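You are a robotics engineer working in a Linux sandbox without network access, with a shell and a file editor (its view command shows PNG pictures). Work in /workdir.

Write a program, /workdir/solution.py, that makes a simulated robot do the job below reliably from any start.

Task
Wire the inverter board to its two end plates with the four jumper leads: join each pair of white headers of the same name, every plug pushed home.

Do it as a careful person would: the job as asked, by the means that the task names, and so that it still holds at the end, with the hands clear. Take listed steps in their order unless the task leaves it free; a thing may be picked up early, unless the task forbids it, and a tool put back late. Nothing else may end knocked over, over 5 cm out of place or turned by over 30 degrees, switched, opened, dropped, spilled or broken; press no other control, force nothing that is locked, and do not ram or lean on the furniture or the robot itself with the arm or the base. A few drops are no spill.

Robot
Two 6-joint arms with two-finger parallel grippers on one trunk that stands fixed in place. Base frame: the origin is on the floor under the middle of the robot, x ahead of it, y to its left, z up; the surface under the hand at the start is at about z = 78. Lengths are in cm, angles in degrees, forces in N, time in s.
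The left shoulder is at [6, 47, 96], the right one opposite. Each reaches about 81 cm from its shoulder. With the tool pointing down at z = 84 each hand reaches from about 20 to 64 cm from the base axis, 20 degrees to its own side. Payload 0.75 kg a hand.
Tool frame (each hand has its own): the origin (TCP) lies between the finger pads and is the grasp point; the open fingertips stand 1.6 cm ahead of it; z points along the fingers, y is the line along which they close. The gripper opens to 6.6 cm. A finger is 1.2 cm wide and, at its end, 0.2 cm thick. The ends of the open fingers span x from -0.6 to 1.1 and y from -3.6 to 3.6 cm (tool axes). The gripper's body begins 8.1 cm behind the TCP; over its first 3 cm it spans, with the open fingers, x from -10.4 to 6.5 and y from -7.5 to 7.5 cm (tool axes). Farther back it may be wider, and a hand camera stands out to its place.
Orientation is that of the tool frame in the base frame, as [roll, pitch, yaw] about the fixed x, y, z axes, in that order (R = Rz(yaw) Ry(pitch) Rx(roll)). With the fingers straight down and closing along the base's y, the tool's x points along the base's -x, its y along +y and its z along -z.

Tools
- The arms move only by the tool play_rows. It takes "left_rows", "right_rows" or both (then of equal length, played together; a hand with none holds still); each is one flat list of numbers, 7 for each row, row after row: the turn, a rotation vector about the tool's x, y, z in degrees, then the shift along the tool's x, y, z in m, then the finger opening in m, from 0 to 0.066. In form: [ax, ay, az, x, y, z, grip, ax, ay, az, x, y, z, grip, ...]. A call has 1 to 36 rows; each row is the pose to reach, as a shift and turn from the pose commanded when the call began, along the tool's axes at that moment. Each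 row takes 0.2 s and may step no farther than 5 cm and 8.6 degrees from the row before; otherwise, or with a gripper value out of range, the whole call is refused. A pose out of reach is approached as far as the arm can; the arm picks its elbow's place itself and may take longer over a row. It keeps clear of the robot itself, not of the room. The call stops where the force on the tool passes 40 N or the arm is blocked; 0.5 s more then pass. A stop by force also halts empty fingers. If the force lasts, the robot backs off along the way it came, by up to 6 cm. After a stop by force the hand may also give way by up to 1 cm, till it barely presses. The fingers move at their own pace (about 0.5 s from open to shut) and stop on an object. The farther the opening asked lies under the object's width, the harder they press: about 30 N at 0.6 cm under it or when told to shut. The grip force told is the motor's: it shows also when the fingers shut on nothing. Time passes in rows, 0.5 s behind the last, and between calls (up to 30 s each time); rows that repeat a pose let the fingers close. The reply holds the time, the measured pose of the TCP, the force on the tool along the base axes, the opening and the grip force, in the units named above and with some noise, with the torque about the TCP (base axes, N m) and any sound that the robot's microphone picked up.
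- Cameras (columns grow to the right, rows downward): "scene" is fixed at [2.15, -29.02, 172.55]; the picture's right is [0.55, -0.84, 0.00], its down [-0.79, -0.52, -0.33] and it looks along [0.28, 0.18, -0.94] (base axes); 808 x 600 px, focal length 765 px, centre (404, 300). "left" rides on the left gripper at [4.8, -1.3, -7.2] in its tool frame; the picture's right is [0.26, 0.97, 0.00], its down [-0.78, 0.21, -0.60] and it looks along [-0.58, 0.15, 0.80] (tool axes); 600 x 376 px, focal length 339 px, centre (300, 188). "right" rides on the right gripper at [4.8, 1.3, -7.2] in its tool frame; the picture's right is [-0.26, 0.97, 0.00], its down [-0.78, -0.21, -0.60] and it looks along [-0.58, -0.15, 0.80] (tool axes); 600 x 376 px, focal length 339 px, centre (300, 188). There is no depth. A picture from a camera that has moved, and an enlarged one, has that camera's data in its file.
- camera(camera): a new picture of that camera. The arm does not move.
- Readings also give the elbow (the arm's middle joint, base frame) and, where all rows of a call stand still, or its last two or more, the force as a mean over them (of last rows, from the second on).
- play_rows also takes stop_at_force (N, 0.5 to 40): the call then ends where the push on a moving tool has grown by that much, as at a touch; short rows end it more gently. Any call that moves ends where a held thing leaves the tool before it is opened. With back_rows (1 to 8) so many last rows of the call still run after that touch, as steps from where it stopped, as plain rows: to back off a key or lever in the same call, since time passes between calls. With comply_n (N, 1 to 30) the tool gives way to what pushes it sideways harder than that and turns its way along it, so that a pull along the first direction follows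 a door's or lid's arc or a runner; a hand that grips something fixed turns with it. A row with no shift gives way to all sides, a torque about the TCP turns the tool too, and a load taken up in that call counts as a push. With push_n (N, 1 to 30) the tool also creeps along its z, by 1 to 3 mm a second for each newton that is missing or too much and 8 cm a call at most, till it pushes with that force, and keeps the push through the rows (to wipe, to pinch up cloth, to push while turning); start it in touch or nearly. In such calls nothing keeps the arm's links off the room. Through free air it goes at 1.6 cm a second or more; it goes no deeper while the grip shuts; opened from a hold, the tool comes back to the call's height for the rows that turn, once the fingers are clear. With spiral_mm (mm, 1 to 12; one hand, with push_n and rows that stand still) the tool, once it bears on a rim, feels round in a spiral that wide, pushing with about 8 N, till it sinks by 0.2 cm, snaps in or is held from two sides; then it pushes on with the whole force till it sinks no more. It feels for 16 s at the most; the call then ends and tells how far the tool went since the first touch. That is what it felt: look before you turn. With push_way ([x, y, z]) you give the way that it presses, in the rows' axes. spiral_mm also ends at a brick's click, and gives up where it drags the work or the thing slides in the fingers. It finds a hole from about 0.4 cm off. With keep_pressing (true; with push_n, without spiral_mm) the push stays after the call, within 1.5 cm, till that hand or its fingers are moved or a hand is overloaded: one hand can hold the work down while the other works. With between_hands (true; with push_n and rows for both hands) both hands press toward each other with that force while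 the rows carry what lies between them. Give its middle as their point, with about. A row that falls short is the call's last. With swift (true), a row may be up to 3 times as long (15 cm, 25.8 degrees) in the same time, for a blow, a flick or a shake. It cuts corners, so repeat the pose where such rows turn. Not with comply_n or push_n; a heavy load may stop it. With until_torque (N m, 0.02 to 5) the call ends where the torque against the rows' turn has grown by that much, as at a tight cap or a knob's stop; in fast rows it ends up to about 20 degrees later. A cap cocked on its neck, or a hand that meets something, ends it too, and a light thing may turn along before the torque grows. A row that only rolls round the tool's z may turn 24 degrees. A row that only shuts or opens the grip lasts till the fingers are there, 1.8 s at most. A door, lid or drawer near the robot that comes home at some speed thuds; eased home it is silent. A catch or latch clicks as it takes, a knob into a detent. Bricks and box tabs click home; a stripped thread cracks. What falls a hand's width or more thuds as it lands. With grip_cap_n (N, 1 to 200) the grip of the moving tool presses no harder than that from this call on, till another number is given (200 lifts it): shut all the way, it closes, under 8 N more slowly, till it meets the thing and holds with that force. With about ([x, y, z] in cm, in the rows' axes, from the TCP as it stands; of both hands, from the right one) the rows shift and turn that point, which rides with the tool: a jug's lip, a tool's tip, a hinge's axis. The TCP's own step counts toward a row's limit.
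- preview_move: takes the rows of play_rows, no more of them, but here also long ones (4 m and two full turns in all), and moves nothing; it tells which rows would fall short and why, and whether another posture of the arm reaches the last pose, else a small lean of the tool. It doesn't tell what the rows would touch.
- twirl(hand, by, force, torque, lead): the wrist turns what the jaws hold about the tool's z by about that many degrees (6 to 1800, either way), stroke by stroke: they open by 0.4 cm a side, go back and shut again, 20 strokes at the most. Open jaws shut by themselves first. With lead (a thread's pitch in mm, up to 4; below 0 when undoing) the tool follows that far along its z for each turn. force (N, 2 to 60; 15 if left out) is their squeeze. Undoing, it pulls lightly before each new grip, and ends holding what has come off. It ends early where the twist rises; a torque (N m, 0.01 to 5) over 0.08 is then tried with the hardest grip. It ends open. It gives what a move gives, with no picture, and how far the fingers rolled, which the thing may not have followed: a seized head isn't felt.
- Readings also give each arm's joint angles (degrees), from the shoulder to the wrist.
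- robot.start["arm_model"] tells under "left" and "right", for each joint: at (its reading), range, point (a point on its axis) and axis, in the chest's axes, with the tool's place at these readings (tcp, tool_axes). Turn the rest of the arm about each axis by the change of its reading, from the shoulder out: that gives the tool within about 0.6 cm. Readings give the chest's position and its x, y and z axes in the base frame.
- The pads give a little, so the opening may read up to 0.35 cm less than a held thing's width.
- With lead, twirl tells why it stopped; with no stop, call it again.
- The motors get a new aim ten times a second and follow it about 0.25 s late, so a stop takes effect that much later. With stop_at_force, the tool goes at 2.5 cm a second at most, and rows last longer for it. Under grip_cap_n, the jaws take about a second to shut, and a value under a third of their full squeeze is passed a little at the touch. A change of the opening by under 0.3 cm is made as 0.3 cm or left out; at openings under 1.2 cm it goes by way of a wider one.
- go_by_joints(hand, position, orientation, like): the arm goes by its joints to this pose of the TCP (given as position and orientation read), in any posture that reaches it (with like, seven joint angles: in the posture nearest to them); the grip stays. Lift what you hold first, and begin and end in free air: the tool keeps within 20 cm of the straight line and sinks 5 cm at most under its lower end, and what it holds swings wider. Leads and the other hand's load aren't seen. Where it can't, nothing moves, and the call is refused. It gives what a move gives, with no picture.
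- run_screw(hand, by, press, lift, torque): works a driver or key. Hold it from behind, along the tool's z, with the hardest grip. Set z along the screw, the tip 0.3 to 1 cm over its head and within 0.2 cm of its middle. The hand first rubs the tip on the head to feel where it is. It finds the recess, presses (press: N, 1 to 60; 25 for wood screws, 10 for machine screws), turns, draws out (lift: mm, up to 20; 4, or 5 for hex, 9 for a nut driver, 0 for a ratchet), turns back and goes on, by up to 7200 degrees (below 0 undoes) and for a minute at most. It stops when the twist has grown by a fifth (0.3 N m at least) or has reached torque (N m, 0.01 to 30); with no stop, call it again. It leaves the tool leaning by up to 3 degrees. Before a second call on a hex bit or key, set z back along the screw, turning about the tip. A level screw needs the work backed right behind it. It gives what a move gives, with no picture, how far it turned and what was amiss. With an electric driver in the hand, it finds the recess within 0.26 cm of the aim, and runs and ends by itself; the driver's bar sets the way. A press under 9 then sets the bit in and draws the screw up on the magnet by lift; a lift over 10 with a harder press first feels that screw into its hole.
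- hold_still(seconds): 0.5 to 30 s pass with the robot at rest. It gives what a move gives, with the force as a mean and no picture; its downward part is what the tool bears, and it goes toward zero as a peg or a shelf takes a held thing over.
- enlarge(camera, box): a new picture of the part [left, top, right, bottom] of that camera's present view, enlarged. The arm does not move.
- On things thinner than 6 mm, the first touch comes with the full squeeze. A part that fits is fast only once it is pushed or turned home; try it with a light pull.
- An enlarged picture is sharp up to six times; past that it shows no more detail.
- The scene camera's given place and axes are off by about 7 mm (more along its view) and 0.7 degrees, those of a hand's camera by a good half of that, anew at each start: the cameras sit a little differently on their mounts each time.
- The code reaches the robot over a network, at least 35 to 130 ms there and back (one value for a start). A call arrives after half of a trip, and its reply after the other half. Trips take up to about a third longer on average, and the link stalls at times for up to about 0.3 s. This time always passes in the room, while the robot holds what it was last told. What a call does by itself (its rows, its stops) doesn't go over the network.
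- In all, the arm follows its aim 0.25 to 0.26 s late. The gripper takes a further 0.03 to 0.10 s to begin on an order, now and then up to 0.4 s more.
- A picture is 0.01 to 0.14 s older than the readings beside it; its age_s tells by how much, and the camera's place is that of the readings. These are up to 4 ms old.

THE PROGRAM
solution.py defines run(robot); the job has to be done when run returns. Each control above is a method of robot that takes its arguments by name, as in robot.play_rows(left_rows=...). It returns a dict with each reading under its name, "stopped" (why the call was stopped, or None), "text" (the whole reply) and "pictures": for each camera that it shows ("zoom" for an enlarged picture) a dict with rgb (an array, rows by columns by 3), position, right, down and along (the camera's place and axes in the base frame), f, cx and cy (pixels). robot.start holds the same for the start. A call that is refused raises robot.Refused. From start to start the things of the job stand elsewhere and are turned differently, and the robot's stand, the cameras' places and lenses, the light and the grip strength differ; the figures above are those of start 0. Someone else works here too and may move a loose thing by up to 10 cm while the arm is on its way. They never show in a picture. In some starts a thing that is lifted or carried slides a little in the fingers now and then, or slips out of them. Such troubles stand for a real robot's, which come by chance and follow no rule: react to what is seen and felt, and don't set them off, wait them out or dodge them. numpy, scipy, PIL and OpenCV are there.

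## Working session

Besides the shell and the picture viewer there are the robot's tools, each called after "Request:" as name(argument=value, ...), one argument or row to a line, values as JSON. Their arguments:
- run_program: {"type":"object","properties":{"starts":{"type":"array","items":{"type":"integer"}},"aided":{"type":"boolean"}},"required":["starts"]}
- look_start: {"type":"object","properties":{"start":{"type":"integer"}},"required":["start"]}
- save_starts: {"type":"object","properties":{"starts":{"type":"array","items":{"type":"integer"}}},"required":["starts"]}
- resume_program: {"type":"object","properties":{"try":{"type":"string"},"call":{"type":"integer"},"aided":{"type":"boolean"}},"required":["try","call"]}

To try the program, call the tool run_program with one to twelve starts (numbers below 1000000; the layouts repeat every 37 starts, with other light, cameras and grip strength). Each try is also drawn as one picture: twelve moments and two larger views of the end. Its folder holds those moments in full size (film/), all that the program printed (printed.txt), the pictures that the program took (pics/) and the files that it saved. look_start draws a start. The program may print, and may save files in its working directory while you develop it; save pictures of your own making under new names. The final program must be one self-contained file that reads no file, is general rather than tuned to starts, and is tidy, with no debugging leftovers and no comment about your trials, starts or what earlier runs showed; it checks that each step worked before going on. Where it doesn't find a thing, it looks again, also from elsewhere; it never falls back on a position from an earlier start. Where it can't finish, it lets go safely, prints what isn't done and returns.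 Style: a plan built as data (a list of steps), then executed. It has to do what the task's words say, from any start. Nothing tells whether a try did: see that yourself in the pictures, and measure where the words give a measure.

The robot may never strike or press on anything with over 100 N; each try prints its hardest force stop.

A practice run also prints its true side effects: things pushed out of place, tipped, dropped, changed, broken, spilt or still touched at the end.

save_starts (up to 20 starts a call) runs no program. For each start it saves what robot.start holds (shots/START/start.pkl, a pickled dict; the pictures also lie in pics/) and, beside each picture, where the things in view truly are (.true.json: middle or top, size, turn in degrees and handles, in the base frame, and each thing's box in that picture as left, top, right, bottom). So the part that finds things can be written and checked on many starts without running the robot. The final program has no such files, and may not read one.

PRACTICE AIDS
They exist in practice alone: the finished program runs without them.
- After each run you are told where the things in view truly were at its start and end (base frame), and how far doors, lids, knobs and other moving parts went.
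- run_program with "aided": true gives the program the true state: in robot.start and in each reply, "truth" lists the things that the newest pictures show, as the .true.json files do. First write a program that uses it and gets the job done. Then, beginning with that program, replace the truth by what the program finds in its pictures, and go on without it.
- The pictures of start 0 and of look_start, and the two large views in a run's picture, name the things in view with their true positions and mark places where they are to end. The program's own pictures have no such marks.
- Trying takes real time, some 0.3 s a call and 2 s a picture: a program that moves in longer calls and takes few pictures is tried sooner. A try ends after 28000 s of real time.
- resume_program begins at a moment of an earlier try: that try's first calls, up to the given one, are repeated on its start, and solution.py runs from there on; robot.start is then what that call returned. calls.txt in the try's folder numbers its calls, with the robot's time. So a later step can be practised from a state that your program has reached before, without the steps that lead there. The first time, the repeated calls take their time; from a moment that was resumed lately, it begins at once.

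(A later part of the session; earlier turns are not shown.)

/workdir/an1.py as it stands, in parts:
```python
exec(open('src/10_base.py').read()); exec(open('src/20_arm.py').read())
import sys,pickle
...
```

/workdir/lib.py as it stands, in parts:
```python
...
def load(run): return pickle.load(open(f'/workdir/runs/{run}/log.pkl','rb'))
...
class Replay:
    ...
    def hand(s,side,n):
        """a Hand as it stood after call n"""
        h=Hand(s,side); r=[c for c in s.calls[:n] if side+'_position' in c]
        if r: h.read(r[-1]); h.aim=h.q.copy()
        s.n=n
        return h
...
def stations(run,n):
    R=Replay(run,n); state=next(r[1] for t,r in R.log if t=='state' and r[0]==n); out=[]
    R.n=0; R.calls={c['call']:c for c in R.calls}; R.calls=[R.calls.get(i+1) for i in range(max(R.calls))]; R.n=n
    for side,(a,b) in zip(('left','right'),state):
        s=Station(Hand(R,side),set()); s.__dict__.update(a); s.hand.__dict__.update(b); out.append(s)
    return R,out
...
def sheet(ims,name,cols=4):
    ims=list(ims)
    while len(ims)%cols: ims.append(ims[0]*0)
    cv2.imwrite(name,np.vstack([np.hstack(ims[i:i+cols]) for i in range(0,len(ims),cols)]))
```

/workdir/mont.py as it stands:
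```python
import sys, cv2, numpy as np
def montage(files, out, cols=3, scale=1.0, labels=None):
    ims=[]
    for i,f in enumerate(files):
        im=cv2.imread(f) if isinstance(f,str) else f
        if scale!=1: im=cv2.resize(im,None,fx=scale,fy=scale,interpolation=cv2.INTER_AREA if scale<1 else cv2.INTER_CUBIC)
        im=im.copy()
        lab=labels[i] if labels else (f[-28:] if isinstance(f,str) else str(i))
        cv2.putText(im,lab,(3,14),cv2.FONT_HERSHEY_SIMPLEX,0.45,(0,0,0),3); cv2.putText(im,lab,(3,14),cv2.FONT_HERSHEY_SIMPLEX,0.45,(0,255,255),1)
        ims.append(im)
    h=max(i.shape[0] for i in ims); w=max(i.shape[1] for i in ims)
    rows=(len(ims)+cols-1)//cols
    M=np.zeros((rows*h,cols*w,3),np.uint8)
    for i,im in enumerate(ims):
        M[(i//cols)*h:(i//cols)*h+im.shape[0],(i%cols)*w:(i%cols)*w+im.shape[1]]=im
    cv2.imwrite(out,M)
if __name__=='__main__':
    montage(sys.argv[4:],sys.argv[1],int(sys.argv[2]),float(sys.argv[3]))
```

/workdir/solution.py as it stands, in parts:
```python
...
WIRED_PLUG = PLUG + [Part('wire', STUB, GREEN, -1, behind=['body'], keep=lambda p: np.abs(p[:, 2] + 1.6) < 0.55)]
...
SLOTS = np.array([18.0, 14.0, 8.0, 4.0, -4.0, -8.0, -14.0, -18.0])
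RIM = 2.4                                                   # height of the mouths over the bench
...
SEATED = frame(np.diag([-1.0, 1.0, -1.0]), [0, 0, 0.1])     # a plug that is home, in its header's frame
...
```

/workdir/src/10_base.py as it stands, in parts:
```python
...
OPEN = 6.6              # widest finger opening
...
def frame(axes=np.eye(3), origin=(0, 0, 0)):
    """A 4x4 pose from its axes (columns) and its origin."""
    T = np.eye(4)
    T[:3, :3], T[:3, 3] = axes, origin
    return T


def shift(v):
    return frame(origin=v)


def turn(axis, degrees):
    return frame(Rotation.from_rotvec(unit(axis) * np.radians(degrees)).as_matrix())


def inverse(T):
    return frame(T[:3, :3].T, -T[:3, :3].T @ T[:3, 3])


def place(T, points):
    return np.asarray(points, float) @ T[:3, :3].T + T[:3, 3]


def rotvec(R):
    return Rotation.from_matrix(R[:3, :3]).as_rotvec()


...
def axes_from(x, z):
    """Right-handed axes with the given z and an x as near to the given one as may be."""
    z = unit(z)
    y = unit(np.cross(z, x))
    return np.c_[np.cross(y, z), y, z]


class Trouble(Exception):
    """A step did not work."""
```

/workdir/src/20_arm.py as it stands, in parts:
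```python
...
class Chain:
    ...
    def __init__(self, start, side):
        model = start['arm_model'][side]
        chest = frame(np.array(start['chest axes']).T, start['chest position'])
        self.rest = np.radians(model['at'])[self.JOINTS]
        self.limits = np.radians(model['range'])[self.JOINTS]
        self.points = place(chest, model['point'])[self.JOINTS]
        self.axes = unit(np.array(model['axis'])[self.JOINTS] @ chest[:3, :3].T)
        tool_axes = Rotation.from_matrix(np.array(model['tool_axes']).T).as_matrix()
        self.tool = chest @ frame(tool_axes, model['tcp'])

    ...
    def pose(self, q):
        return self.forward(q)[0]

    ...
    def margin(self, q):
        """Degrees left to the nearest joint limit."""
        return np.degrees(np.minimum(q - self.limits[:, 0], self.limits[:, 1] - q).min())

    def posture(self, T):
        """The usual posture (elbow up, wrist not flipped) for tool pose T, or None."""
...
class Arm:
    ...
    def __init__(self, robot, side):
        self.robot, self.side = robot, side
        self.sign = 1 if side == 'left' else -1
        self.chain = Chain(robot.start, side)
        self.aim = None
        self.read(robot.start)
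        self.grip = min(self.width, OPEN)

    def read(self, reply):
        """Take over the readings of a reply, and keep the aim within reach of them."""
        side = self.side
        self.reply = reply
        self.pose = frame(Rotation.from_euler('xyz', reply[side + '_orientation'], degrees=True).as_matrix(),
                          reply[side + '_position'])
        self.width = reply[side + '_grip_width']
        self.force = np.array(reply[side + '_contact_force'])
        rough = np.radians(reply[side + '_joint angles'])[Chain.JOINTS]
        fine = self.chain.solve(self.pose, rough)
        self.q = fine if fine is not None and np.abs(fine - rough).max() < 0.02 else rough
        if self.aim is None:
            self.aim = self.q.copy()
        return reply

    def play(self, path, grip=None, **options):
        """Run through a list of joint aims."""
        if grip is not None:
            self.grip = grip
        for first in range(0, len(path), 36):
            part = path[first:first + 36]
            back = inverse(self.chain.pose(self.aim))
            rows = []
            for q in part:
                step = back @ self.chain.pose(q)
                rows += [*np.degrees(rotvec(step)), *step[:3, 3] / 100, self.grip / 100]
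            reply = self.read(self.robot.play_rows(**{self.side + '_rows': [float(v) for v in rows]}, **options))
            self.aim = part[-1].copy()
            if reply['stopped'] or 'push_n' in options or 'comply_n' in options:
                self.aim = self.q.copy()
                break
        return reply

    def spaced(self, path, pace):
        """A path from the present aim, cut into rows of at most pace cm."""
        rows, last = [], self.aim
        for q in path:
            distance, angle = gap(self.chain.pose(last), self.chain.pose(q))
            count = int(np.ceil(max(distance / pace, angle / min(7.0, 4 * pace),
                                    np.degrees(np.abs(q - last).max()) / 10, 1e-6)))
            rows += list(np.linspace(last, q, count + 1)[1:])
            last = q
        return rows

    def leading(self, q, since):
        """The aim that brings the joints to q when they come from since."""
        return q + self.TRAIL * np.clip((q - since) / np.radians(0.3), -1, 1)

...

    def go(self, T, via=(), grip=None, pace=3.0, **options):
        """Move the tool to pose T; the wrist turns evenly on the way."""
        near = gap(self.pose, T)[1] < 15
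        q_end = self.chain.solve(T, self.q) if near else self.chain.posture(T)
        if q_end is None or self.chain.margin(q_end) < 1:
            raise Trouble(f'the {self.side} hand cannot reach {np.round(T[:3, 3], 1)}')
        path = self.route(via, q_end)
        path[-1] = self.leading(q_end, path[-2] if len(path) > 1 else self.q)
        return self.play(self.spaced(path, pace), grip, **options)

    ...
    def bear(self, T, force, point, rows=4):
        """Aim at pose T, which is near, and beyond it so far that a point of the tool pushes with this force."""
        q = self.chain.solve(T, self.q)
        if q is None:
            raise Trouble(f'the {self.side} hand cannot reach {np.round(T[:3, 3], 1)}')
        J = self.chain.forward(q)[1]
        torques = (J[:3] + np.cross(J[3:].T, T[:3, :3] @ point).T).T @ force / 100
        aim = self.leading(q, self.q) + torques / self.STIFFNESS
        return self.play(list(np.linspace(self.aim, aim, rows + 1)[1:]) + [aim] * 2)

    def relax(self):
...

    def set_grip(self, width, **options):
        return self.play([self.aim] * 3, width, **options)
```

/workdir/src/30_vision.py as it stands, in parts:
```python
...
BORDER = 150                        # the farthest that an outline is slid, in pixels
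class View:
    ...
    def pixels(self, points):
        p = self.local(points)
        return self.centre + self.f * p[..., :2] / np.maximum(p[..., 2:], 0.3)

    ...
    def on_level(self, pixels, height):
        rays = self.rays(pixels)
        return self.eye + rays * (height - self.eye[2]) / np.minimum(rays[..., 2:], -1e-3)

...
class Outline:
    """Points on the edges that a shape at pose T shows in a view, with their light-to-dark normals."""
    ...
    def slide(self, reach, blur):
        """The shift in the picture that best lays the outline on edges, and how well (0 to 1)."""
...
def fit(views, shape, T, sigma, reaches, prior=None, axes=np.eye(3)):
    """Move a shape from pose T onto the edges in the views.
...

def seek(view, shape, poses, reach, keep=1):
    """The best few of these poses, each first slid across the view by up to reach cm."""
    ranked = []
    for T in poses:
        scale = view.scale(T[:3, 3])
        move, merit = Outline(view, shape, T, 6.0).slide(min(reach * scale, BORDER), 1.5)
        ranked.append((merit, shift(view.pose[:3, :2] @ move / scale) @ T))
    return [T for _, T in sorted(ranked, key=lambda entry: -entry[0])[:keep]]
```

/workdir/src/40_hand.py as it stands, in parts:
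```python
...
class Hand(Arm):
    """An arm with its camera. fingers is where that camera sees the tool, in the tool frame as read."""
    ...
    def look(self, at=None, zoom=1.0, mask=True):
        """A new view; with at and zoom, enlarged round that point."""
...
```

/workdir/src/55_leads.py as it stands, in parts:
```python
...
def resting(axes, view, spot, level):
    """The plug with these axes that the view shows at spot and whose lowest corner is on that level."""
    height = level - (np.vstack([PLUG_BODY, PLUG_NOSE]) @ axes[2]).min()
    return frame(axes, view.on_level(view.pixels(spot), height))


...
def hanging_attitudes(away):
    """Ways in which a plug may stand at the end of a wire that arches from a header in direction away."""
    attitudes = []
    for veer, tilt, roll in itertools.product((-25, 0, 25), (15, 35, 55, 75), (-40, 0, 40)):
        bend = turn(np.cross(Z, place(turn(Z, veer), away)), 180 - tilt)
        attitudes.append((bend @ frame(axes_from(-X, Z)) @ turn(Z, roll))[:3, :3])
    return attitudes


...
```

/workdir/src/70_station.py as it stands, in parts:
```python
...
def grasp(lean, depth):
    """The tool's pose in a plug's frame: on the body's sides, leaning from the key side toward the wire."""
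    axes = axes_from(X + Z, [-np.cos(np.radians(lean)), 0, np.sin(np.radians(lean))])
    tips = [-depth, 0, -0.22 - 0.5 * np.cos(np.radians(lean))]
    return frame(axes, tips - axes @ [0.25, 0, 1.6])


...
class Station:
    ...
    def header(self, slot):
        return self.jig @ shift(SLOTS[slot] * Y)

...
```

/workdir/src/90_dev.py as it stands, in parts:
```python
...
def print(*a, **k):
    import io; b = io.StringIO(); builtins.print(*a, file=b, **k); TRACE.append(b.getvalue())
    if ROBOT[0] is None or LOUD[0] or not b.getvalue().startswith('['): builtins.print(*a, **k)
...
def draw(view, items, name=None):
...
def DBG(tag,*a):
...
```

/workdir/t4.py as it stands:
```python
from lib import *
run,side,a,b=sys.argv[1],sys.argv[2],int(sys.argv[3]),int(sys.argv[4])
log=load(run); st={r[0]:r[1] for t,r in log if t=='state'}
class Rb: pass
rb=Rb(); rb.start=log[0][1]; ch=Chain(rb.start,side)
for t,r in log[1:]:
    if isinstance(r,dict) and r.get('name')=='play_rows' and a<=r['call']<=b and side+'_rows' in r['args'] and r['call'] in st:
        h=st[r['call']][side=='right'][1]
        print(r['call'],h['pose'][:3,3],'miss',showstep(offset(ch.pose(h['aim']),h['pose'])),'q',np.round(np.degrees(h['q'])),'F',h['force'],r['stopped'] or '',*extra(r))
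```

```bash
cd /workdir && cat > t5.py <<'EOF'
from lib import *
log=load('029_start0')
class Rb: pass
rb=Rb(); rb.start=log[0][1]
for side in ('left','right'):
    h=Hand(rb,side); print(side,np.degrees(h.chain.limits).T)
    for x in (37,42,48,55):
        for y in ((-10,0,12,25) if side=='left' else (3,-10,-20,-32)):
            out=[]
            for lean in (26,33,40,49,62):
                T=shift([x,y,80.4])@SEATED@grasp(lean,0)
                q=h.chain.posture(T)
                out.append('     --        ' if q is None else f'{h.chain.margin(q):3.0f}({np.degrees(q[3]):4.0f},{np.degrees(q[4]):3.0f},{np.degrees(q[5]):4.0f})')
            print(x,f'{y:4d}',*out)
EOF
python3 t5.py; grep -n "call 27[0-9]\|^27[0-9]" runs/029_start0/calls.txt | head -5; python3 t4.py 029_start0 right 264 286 | cut -c1-230
```

```text
left [[-175. -104.    2. -175. -105. -175.]
 [ 175.   70.  178.  175.  126.  175.]]
37  -10   1( -68, 71, 104)   3( -61, 70,  99)   4( -52, 70,  92)   3( -41, 72,  84)      --        
37    0  21( -79, 63, 127)  24( -71, 58, 120)  26( -63, 55, 112)  27( -50, 53, 100)  27( -32, 55,  82)
37   12  28( -92, 58, 147)  36( -86, 52, 139)  41( -78, 46, 130)  43( -64, 41, 114)  44( -39, 39,  88)
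37   25   7(-112, 59, 168)  15(-109, 50, 160)  25(-102, 41, 150)  42( -88, 31, 131)  48( -51, 26,  90)
42  -10      --              --              --              --              --        
42    0  19( -81, 59, 123)  21( -72, 55, 115)  23( -63, 53, 106)  24( -49, 52,  93)  22( -30, 56,  75)
42   12  31( -97, 55, 144)  36( -89, 48, 136)  38( -80, 43, 125)  40( -63, 38, 107)  40( -36, 40,  79)
42   25  11(-119, 55, 164)  18(-115, 45, 157)  29(-106, 37, 146)  49( -88, 28, 124)  53( -45, 25,  79)
48  -10      --              --              --              --              --        
48    0  15( -81, 55, 117)  17( -71, 52, 108)  18( -60, 51,  98)  18( -46, 52,  84)  15( -26, 60,  66)
48   12  30(-100, 50, 139)  32( -91, 44, 130)  34( -79, 39, 117)  35( -59, 37,  97)  34( -32, 41,  69)
48   25  15(-125, 50, 160)  23(-118, 40, 152)  36(-107, 31, 139)  47( -82, 24, 112)  46( -36, 27,  64)
55  -10      --              --              --              --              --        
55    0   9( -78, 51, 106)  10( -67, 50,  96)   9( -54, 51,  84)   7( -39, 56,  70)      --        
55   12  25(-101, 44, 132)  27( -89, 39, 120)  28( -73, 36, 104)  28( -51, 36,  82)  25( -26, 46,  57)
55   25  21(-128, 42, 154)  31(-118, 33, 144)  39(-102, 26, 127)  40( -69, 22,  93)  38( -27, 31,  50)
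right [[-175. -104.    2. -175. -105. -175.]
 [ 175.   70.  178.  175.  126.  175.]]
37    3  17( -76, 65, 121)  19( -68, 61, 115)  21( -60, 58, 107)  22( -48, 57,  96)  21( -30, 60,  80)
37  -10  31( -90, 59, 144)  36( -83, 53, 136)  38( -75, 47, 127)  40( -61, 43, 112)  41( -38, 42,  87)
37  -20  15(-104, 58, 160)  23( -99, 50, 152)  33( -92, 42, 142)  50( -77, 35, 124)  53( -46, 31,  90)
37  -32      --           4(-126, 51, 171)  14(-121, 40, 161)  31(-107, 27, 143)  38( -58, 19,  89)
42    3  14( -77, 61, 117)  16( -68, 58, 110)  18( -59, 56, 101)  18( -46, 57,  89)  16( -28, 62,  73)
42  -10  31( -94, 55, 141)  34( -86, 49, 132)  36( -76, 44, 122)  37( -60, 40, 105)  37( -35, 42,  79)
42  -20  18(-110, 54, 157)  26(-104, 46, 149)  37( -95, 38, 138)  48( -77, 31, 117)  48( -41, 31,  80)
42  -32   1(-135, 58, 174)   8(-132, 46, 167)  17(-126, 35, 158)  38(-108, 23, 137)  47( -49, 18,  74)
48    3  10( -77, 57, 110)  12( -67, 55, 102)  12( -56, 55,  92)  11( -43, 58,  79)   6( -25, 69,  63)
48  -10  28( -97, 50, 136)  30( -87, 45, 126)  32( -75, 41, 114)  33( -57, 39,  95)  31( -31, 44,  69)
48  -20  22(-115, 49, 153)  32(-107, 41, 143)  41( -95, 34, 130)  43( -72, 29, 106)  42( -35, 32,  67)
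48  -32   6(-141, 51, 169)  12(-136, 40, 163)  23(-128, 29, 152)  50(-102, 18, 124)  51( -36, 20,  57)
55    3   1( -72, 54,  98)   2( -61, 55,  87)   0( -49, 58,  76)      --              --        
55  -10  23( -97, 45, 128)  24( -85, 40, 116)  25( -70, 38, 101)  25( -49, 39,  81)  22( -25, 49,  57)
55  -20  29(-117, 43, 146)  34(-106, 35, 135)  35( -90, 29, 118)  36( -61, 27,  89)  34( -27, 36,  54)
55  -32  11(-144, 43, 164)  18(-137, 32, 157)  33(-124, 23, 142)  44( -83, 15, 100)  42( -24, 25,  41)
270:270 300.6 s play_rows
271:271 300.7 s enlarge
272:272 302.6 s play_rows
273:273 304.3 s play_rows
274:274 304.4 s enlarge
265 [ 37.18 -31.02  84.05] miss [-0.1  -0.11 -0.07 -0.07  0.27 -0.03] q [  44.    9.  148. -118.   35.  152.] F [-5.6 -3.7  3.9] 
268 [ 37.47 -31.04  84.01] miss [-0.28 -0.23 -0.5  -0.93  0.65  0.1 ] q [  38.    5.  145. -108.   20.  141.] F [-1.7  0.  -8.1] 
270 [ 37.46 -31.06  83.47] miss [-0.04 -0.15  0.15 -0.07 -0.35  0.01] q [  37.    6.  145. -110.   20.  143.] F [-4.7 -3.8  2.6] 
272 [ 37.61 -31.07  83.2 ] miss [ 0.52  0.12  0.55  0.45 -0.63 -0.15] q [  38.    7.  145. -113.   21.  146.] F [2.3 0.6 6.2] 
273 [ 37.7  -31.13  83.08] miss [ 0.02  0.75  0.62  0.68 -0.8   1.  ] q [  37.    8.  145. -116.   21.  149.] F [-5.6  1.8  8.2] 
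275 [ 37.39 -31.01  82.71] miss [ 0.48  0.39  0.42  0.79 -0.53  0.23] q [  45.   15.  149. -125.   43.  162.] F [6.1 5.7 2.6] 
277 [ 37.23 -31.    82.27] miss [ 0.64  0.34  0.91  0.53 -1.54 -0.1 ] q [  49.   24.  150. -129.   59.  172.] F [-0.5  2.6 15. ] 
279 [ 37.12 -31.06  82.01] miss [ 0.73  0.5   1.29 -0.45  0.18 -0.2 ] q [  50.   27.  151. -130.   64.  175.] F [-0.9 -0.1 11.8] 
281 [ 37.11 -31.05  81.79] miss [ 0.81  0.67  1.5  -0.33  0.83 -0.35] q [  50.   28.  151. -131.   66.  176.] F [-0.8  1.3 12.2]  heard: snap
283 [ 37.17 -30.96  81.91] miss [ 0.06  0.09  0.12 -1.8   3.62 -0.36] q [  50.   25.  150. -128.   60.  170.] F [ -3.9  -2.6 -13.8] 
284 [ 37.2  -30.86  81.97] miss [ 0.03  0.1   0.06 -1.59  3.33 -0.59] q [  50.   22.  149. -124.   54.  164.] F [ -2.4  -1.6 -15.1] 
285 [ 37.18 -30.87  81.94] miss [ 0.01  0.09  0.03 -1.51  3.46 -0.81] q [  50.   22.  149. -124.   54.  164.] F [ 0.2  0.3 -3.3] 
286 [ 35.67 -30.37  83.89] miss [ 0.77  0.52  0.43 -1.31  2.34 -1.  ] q [  54.   15.  149. -113.   50.  154.] F [ 4.8  6.6 -9.5] 
```

```bash
cd /workdir && cat > t6.py <<'EOF'
from lib import *
import time
def spread(away):
    out=[]
    for veer, tilt, roll in itertools.product((-36,-18, 0, 18,36), (12,26,40,54,68,82), (-40,-20, 0,20, 40)):
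        bend = turn(np.cross(Z, place(turn(Z, veer), away)), 180 - tilt)
        out.append((bend @ frame(axes_from(-X, Z)) @ turn(Z, roll))[:3, :3])
    return out
def seek2(view, shape, poses, reach, keep=1, blur=1.5):
    ranked = []
    for T in poses:
        scale = view.scale(T[:3, 3])
        move, merit = Outline(view, shape, T, 4.0).slide(min(reach * scale, BORDER), blur)
        ranked.append((merit, move, T))
    return sorted(ranked, key=lambda entry: -entry[0])
ims=[]
for n,side,first in ((67,0,0),(73,0,0),(177,0,1),(288,1,7),(294,1,7),(300,1,7),(303,1,7)):
    R,S=stations('029_start0',n); s=S[side]; hand=s.hand; sign=hand.sign
    view=hand.look()
    root = s.header(first)[:3, 3]
    expected = place(s.jig, [-4.5, SLOTS[first] - 13 * sign, 1 - RIM])
    t=time.time()
    poses=[frame(a,expected) for a in spread((expected-root)*[1,1,0])]
    ranked=seek2(view,WIRED_PLUG,poses,6,blur=0.8)
    starts=[resting(T[:3,:3],view,view.on_level(view.pixels(T[:3,3])+m,expected[2]),s.jig[2,3]-RIM) for _,m,T in ranked[:8]]
    print(n,round(time.time()-t,1),[(round(float(a),2),*m.astype(int).tolist()) for a,m,T in ranked[:8]])
    fits=[fit([view],WIRED_PLUG,T,(1.5,(8,8,12)),(0.2,0.15,0.1,0.06)) for T in starts]
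    best=max(fits,key=lambda f:f.merit); print('   ',best.pose[:3,3],best.pose[:3,2],best.pose[:3,0],round(best.score,2))
    ims.append(draw(view,[(WIRED_PLUG,best.pose)]))
sheet(ims,'tmp/a.png',2)
EOF
python3 t6.py
```

```text
67 0.6 [(0.34, -6, 8), (0.32, -7, 9), (0.3, -7, 8), (0.3, -6, 8), (0.29, -8, 10), (0.28, -7, 8), (0.27, -6, 8), (0.27, -6, 11)]
    [36.19 -8.16 79.02] [-0.31 -0.6  -0.73] [-0.95  0.13  0.29] 0.71
73 0.3 [(0.33, -10, 3), (0.31, -10, 3), (0.31, -10, 2), (0.3, -10, 3), (0.29, -10, 3), (0.29, -10, 3), (0.28, -11, 3), (0.28, -77, -66)]
    [35.75 -8.21 79.  ] [-0.29 -0.61 -0.74] [-0.95  0.1   0.29] 0.69
177 0.6 [(0.34, -14, -4), (0.33, -15, -4), (0.33, -14, -4), (0.3, -15, -4), (0.29, -13, -1), (0.28, -14, -5), (0.27, -13, -3), (0.27, -16, -3)]
    [ 35.12 -12.16  78.98] [-0.22 -0.62 -0.75] [-0.97  0.1   0.2 ] 0.7
288 0.6 [(0.34, 12, 21), (0.33, 13, 21), (0.3, 13, 21), (0.27, 12, 22), (0.27, 13, 21), (0.27, 13, 20), (0.27, 14, 22), (0.27, 12, 20)]
    [ 33.83 -16.81  79.21] [-0.26  0.55 -0.79] [-0.96 -0.11  0.24] 0.71
294 0.3 [(0.34, 21, 26), (0.33, 21, 27), (0.33, 21, 27), (0.32, 20, 27), (0.32, 20, 28), (0.31, 21, 27), (0.31, 20, 27), (0.3, 22, 26)]
    [ 34.76 -16.27  78.98] [-0.81  0.43 -0.39] [ 0.23 -0.38 -0.9 ] 0.77
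300 0.3 [(0.34, -5, 31), (0.3, -5, 31), (0.3, -5, 33), (0.29, -5, 30), (0.29, -4, 32), (0.28, -20, 71), (0.28, -4, 31), (0.27, -3, 33)]
    [ 35.44 -16.09  78.67] [-0.72  0.41 -0.56] [ 0.39 -0.43 -0.81] 0.79
303 0.4 [(0.37, 24, 6), (0.37, 24, 6), (0.36, 24, 6), (0.36, 25, 6), (0.36, 24, 6), (0.35, 24, 6), (0.35, 24, 6), (0.35, 25, 6)]
    [ 33.31 -16.48  79.29] [-0.39  0.5  -0.77] [ 0.32 -0.71 -0.63] 0.69
```

View /workdir/tmp/a.png

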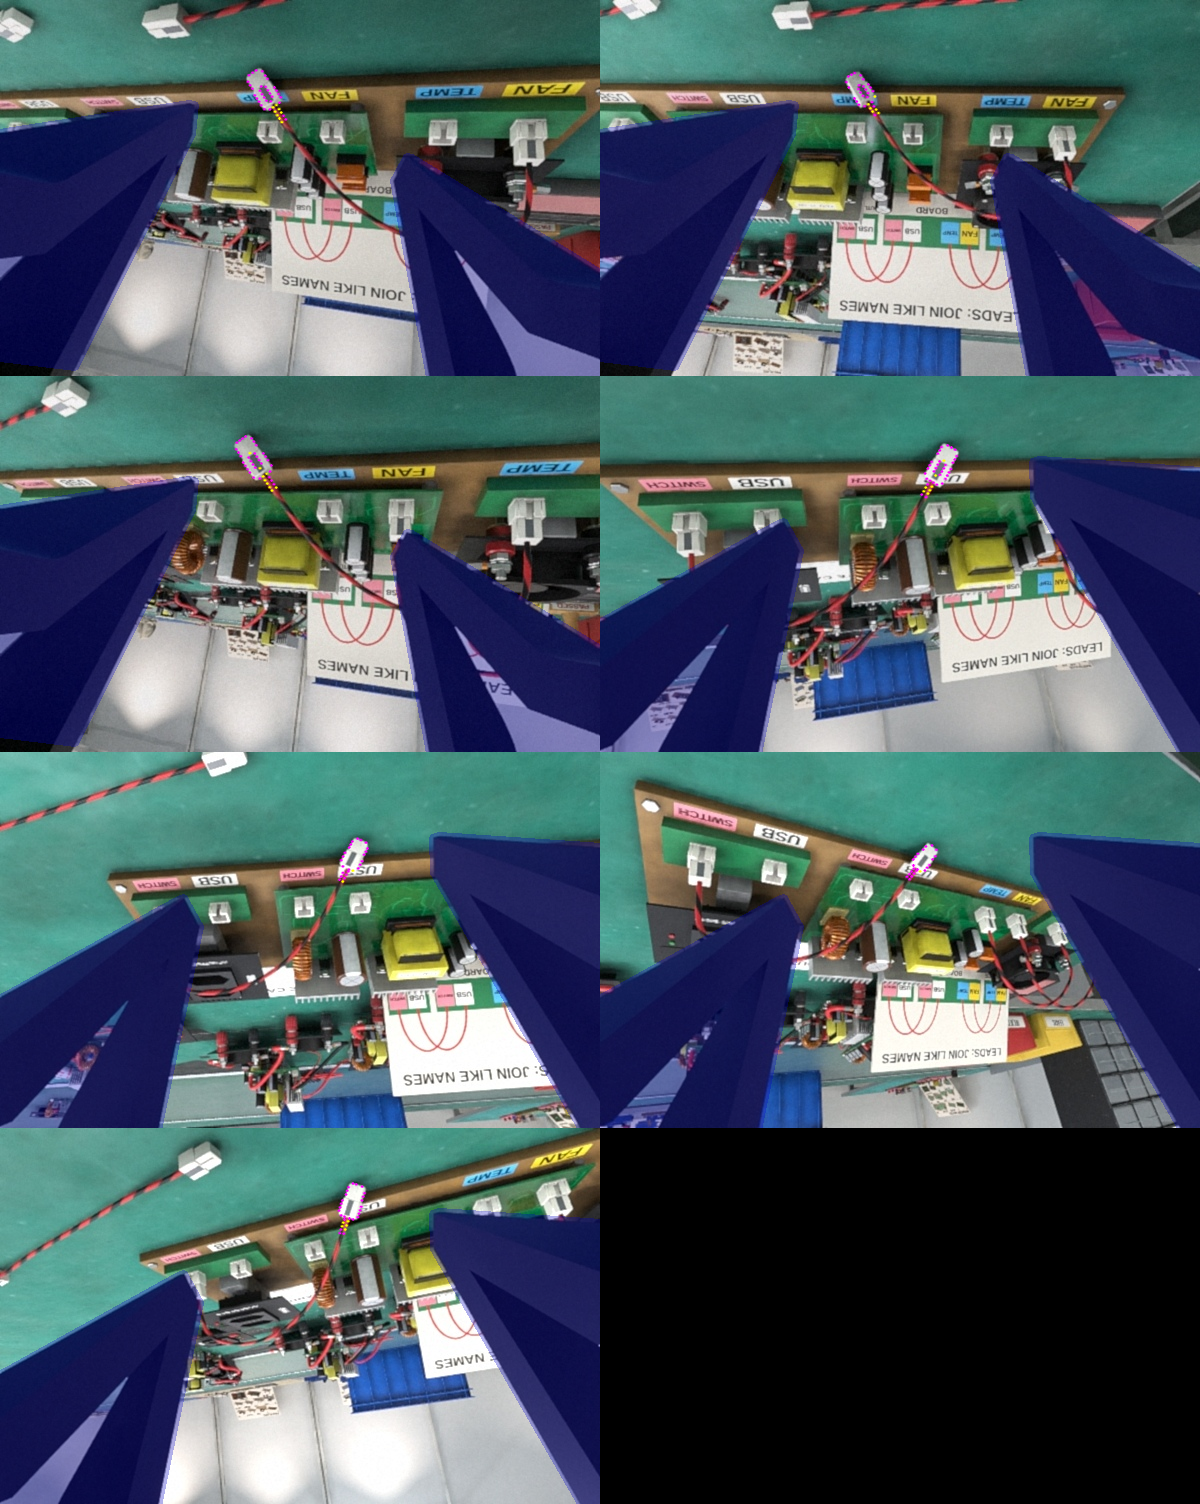

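```bash
cd /workdir && cp -r src tmp/src_029 && python3 - <<'EOF'
import re
def sub(path, old, new, count=1):
    s=open(path).read()
    assert s.count(old)>=1, (path, old)
    open(path,'w').write(s.replace(old,new,count))

# ---- arm
sub('src/20_arm.py', """        self.limits = np.radians(model['range'])[self.JOINTS]
""", """        self.limits = np.radians(model['range'])[self.JOINTS]
        self.limits[4, 0] = np.radians(4)       # the wrist stays bent to one side
""")
sub('src/20_arm.py', """        self.aim = None
        self.read(robot.start)
        self.grip = min(self.width, OPEN)
""", """        self.read(robot.start)
        self.aim = self.q.copy()        # the joint angles last asked for
        self.unsure = False             # whether the robot may have changed its aim by itself
        self.grip = min(self.width, OPEN)
""")
sub('src/20_arm.py', '''"""Take over the readings of a reply, and keep the aim within reach of them."""''', '''"""Take over the readings of a reply."""''')
sub('src/20_arm.py', """        if self.aim is None:
            self.aim = self.q.copy()
        return reply
""", """        return reply
""")
s=open('src/20_arm.py').read()
a=s.index("    def play(self"); b=s.index("    def spaced(self")
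s=s[:a]+'''    def play(self, path, grip=None):
        """Run through a list of joint aims."""
        if grip is not None:
            self.grip = grip
        for first in range(0, len(path), 36):
            part = path[first:first + 36]
            back = inverse(self.chain.pose(self.aim))
            rows = []
            for q in part:
                step = back @ self.chain.pose(q)
                rows += [*np.degrees(rotvec(step)), *step[:3, 3] / 100, self.grip / 100]
            reply = self.read(self.robot.play_rows(**{self.side + '_rows': [float(v) for v in rows]}))
            self.aim = part[-1].copy()
            if reply['stopped']:
                self.aim, self.unsure = self.q.copy(), True
                raise Trouble(f"the {self.side} arm was stopped: {reply['stopped']}")
        return reply

    def renew_aim(self):
        """In free air, where the arm is not where it was sent: tell the robot the aim outright."""
        if self.unsure or np.abs((self.aim - self.q) / (self.TRAIL + np.radians(0.3))).max() > 2:
            DBG('renew', np.degrees(self.aim - self.q))
            T = self.chain.pose(self.aim)
            angles = Rotation.from_matrix(T[:3, :3]).as_euler('xyz', degrees=True)
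            self.read(self.robot.go_by_joints(hand=self.side, position=T[:3, 3].tolist(), orientation=angles.tolist(),
                                              like=np.insert(np.degrees(self.aim), 2, 0).tolist()))
            self.unsure = False
            DBG('renewed', np.degrees(self.aim - self.q))

    def wait(self, seconds):
        self.read(self.robot.hold_still(seconds=seconds))

'''+s[b:]
s=s.replace("def go(self, T, via=(), grip=None, pace=3.0, **options):","def go(self, T, via=(), grip=None, pace=3.0):").replace("self.play(self.spaced(path, pace), grip, **options)","self.play(self.spaced(path, pace), grip)")
s=s.replace("""    def set_grip(self, width, **options):
        return self.play([self.aim] * 3, width, **options)""","""    def set_grip(self, width):
        return self.play([self.aim] * 3, width)""")
s=s.replace("""        aim = self.leading(q, self.q) + torques / self.STIFFNESS
""","""        aim = self.leading(q, self.q) + torques / self.STIFFNESS
        self.unsure |= self.chain.margin(aim) < 2
""")
open('src/20_arm.py','w').write(s)

# ---- vision: seek gets a blur
sub('src/30_vision.py', '''def seek(view, shape, poses, reach, keep=1):''','''def seek(view, shape, poses, reach, keep=1, blur=1.5):''')
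sub('src/30_vision.py', '''Outline(view, shape, T, 6.0).slide(min(reach * scale, BORDER), 1.5)''','''Outline(view, shape, T, 4 * blur).slide(min(reach * scale, BORDER), blur)''')

sub('src/10_base.py', '''def inverse(T):''','''def turn_about(point, axis, degrees):
    return shift(point) @ turn(axis, degrees) @ shift(-np.asarray(point))


def inverse(T):''')

sub('src/55_leads.py', "itertools.product((-25, 0, 25), (15, 35, 55, 75), (-40, 0, 40))", "itertools.product(range(-36, 37, 18), range(12, 83, 14), range(-40, 41, 20))")
EOF
sed -n '/def see_held/,/def take/p' src/70_station.py | head -3; python3 - <<'EOF'
import sys; sys.path.insert(0,'/workdir')
from lib import *
# typical misses after free-air moves
for run in ('029_start0','029_start1'):
    log=load(run); st={r[0]:r[1] for t,r in log if t=='state'}; out=[]
    for t,r in log[1:]:
        if isinstance(r,dict) and r.get('name')=='play_rows' and r['call'] in st and r['call']<280:
            side='left_rows' in r['args']; rows=r['args']['left_rows' if side else 'right_rows']
            h=st[r['call']][0 if side else 1][1]
            if len(rows)>7*8: out.append(np.degrees(h['aim']-h['q']))
    print(np.percentile(np.abs(out),[50,90,100],axis=0))
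EOF
```

```text
    def see_held(self):
        """Measure how the plug sits in the fingers."""
        hand = self.hand
[[0.12 0.48 0.48 0.16 0.39 0.3 ]
 [0.26 0.9  0.98 0.91 0.7  1.11]
 [0.41 1.6  3.78 1.65 1.37 1.91]]
[[0.13 0.56 0.36 0.15 0.25 0.11]
 [0.22 0.82 0.68 0.63 0.82 0.25]
 [0.26 1.03 0.68 0.78 0.97 0.63]]
```

```bash
cd /workdir && diff -r tmp/src_029 src | head -150
```

```text
diff -r tmp/src_029/10_base.py src/10_base.py
33a34,37
> def turn_about(point, axis, degrees):
>     return shift(point) @ turn(axis, degrees) @ shift(-np.asarray(point))
> 
> 
diff -r tmp/src_029/20_arm.py src/20_arm.py
14a15
>         self.limits[4, 0] = np.radians(4)       # the wrist stays bent to one side
88d88
<         self.aim = None
89a90,91
>         self.aim = self.q.copy()        # the joint angles last asked for
>         self.unsure = False             # whether the robot may have changed its aim by itself
93c95
<         """Take over the readings of a reply, and keep the aim within reach of them."""
---
>         """Take over the readings of a reply."""
103,104d104
<         if self.aim is None:
<             self.aim = self.q.copy()
107c107
<     def play(self, path, grip=None, **options):
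---
>     def play(self, path, grip=None):
118c118
<             reply = self.read(self.robot.play_rows(**{self.side + '_rows': [float(v) for v in rows]}, **options))
---
>             reply = self.read(self.robot.play_rows(**{self.side + '_rows': [float(v) for v in rows]}))
120,122c120,122
<             if reply['stopped'] or 'push_n' in options or 'comply_n' in options:
<                 self.aim = self.q.copy()
<                 break
---
>             if reply['stopped']:
>                 self.aim, self.unsure = self.q.copy(), True
>                 raise Trouble(f"the {self.side} arm was stopped: {reply['stopped']}")
124a125,138
>     def renew_aim(self):
>         """In free air, where the arm is not where it was sent: tell the robot the aim outright."""
>         if self.unsure or np.abs((self.aim - self.q) / (self.TRAIL + np.radians(0.3))).max() > 2:
>             DBG('renew', np.degrees(self.aim - self.q))
>             T = self.chain.pose(self.aim)
>             angles = Rotation.from_matrix(T[:3, :3]).as_euler('xyz', degrees=True)
>             self.read(self.robot.go_by_joints(hand=self.side, position=T[:3, 3].tolist(), orientation=angles.tolist(),
>                                               like=np.insert(np.degrees(self.aim), 2, 0).tolist()))
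>             self.unsure = False
>             DBG('renewed', np.degrees(self.aim - self.q))
> 
>     def wait(self, seconds):
>         self.read(self.robot.hold_still(seconds=seconds))
> 
151c165
<     def go(self, T, via=(), grip=None, pace=3.0, **options):
---
>     def go(self, T, via=(), grip=None, pace=3.0):
159c173
<         return self.play(self.spaced(path, pace), grip, **options)
---
>         return self.play(self.spaced(path, pace), grip)
180a195
>         self.unsure |= self.chain.margin(aim) < 2
193,194c208,209
<     def set_grip(self, width, **options):
<         return self.play([self.aim] * 3, width, **options)
---
>     def set_grip(self, width):
>         return self.play([self.aim] * 3, width)
diff -r tmp/src_029/30_vision.py src/30_vision.py
231c231
< def seek(view, shape, poses, reach, keep=1):
---
> def seek(view, shape, poses, reach, keep=1, blur=1.5):
236c236
<         move, merit = Outline(view, shape, T, 6.0).slide(min(reach * scale, BORDER), 1.5)
---
>         move, merit = Outline(view, shape, T, 4 * blur).slide(min(reach * scale, BORDER), blur)
diff -r tmp/src_029/55_leads.py src/55_leads.py
61c61
<     for veer, tilt, roll in itertools.product((-25, 0, 25), (15, 35, 55, 75), (-40, 0, 40)):
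---
>     for veer, tilt, roll in itertools.product(range(-36, 37, 18), range(12, 83, 14), range(-40, 41, 20)):
```

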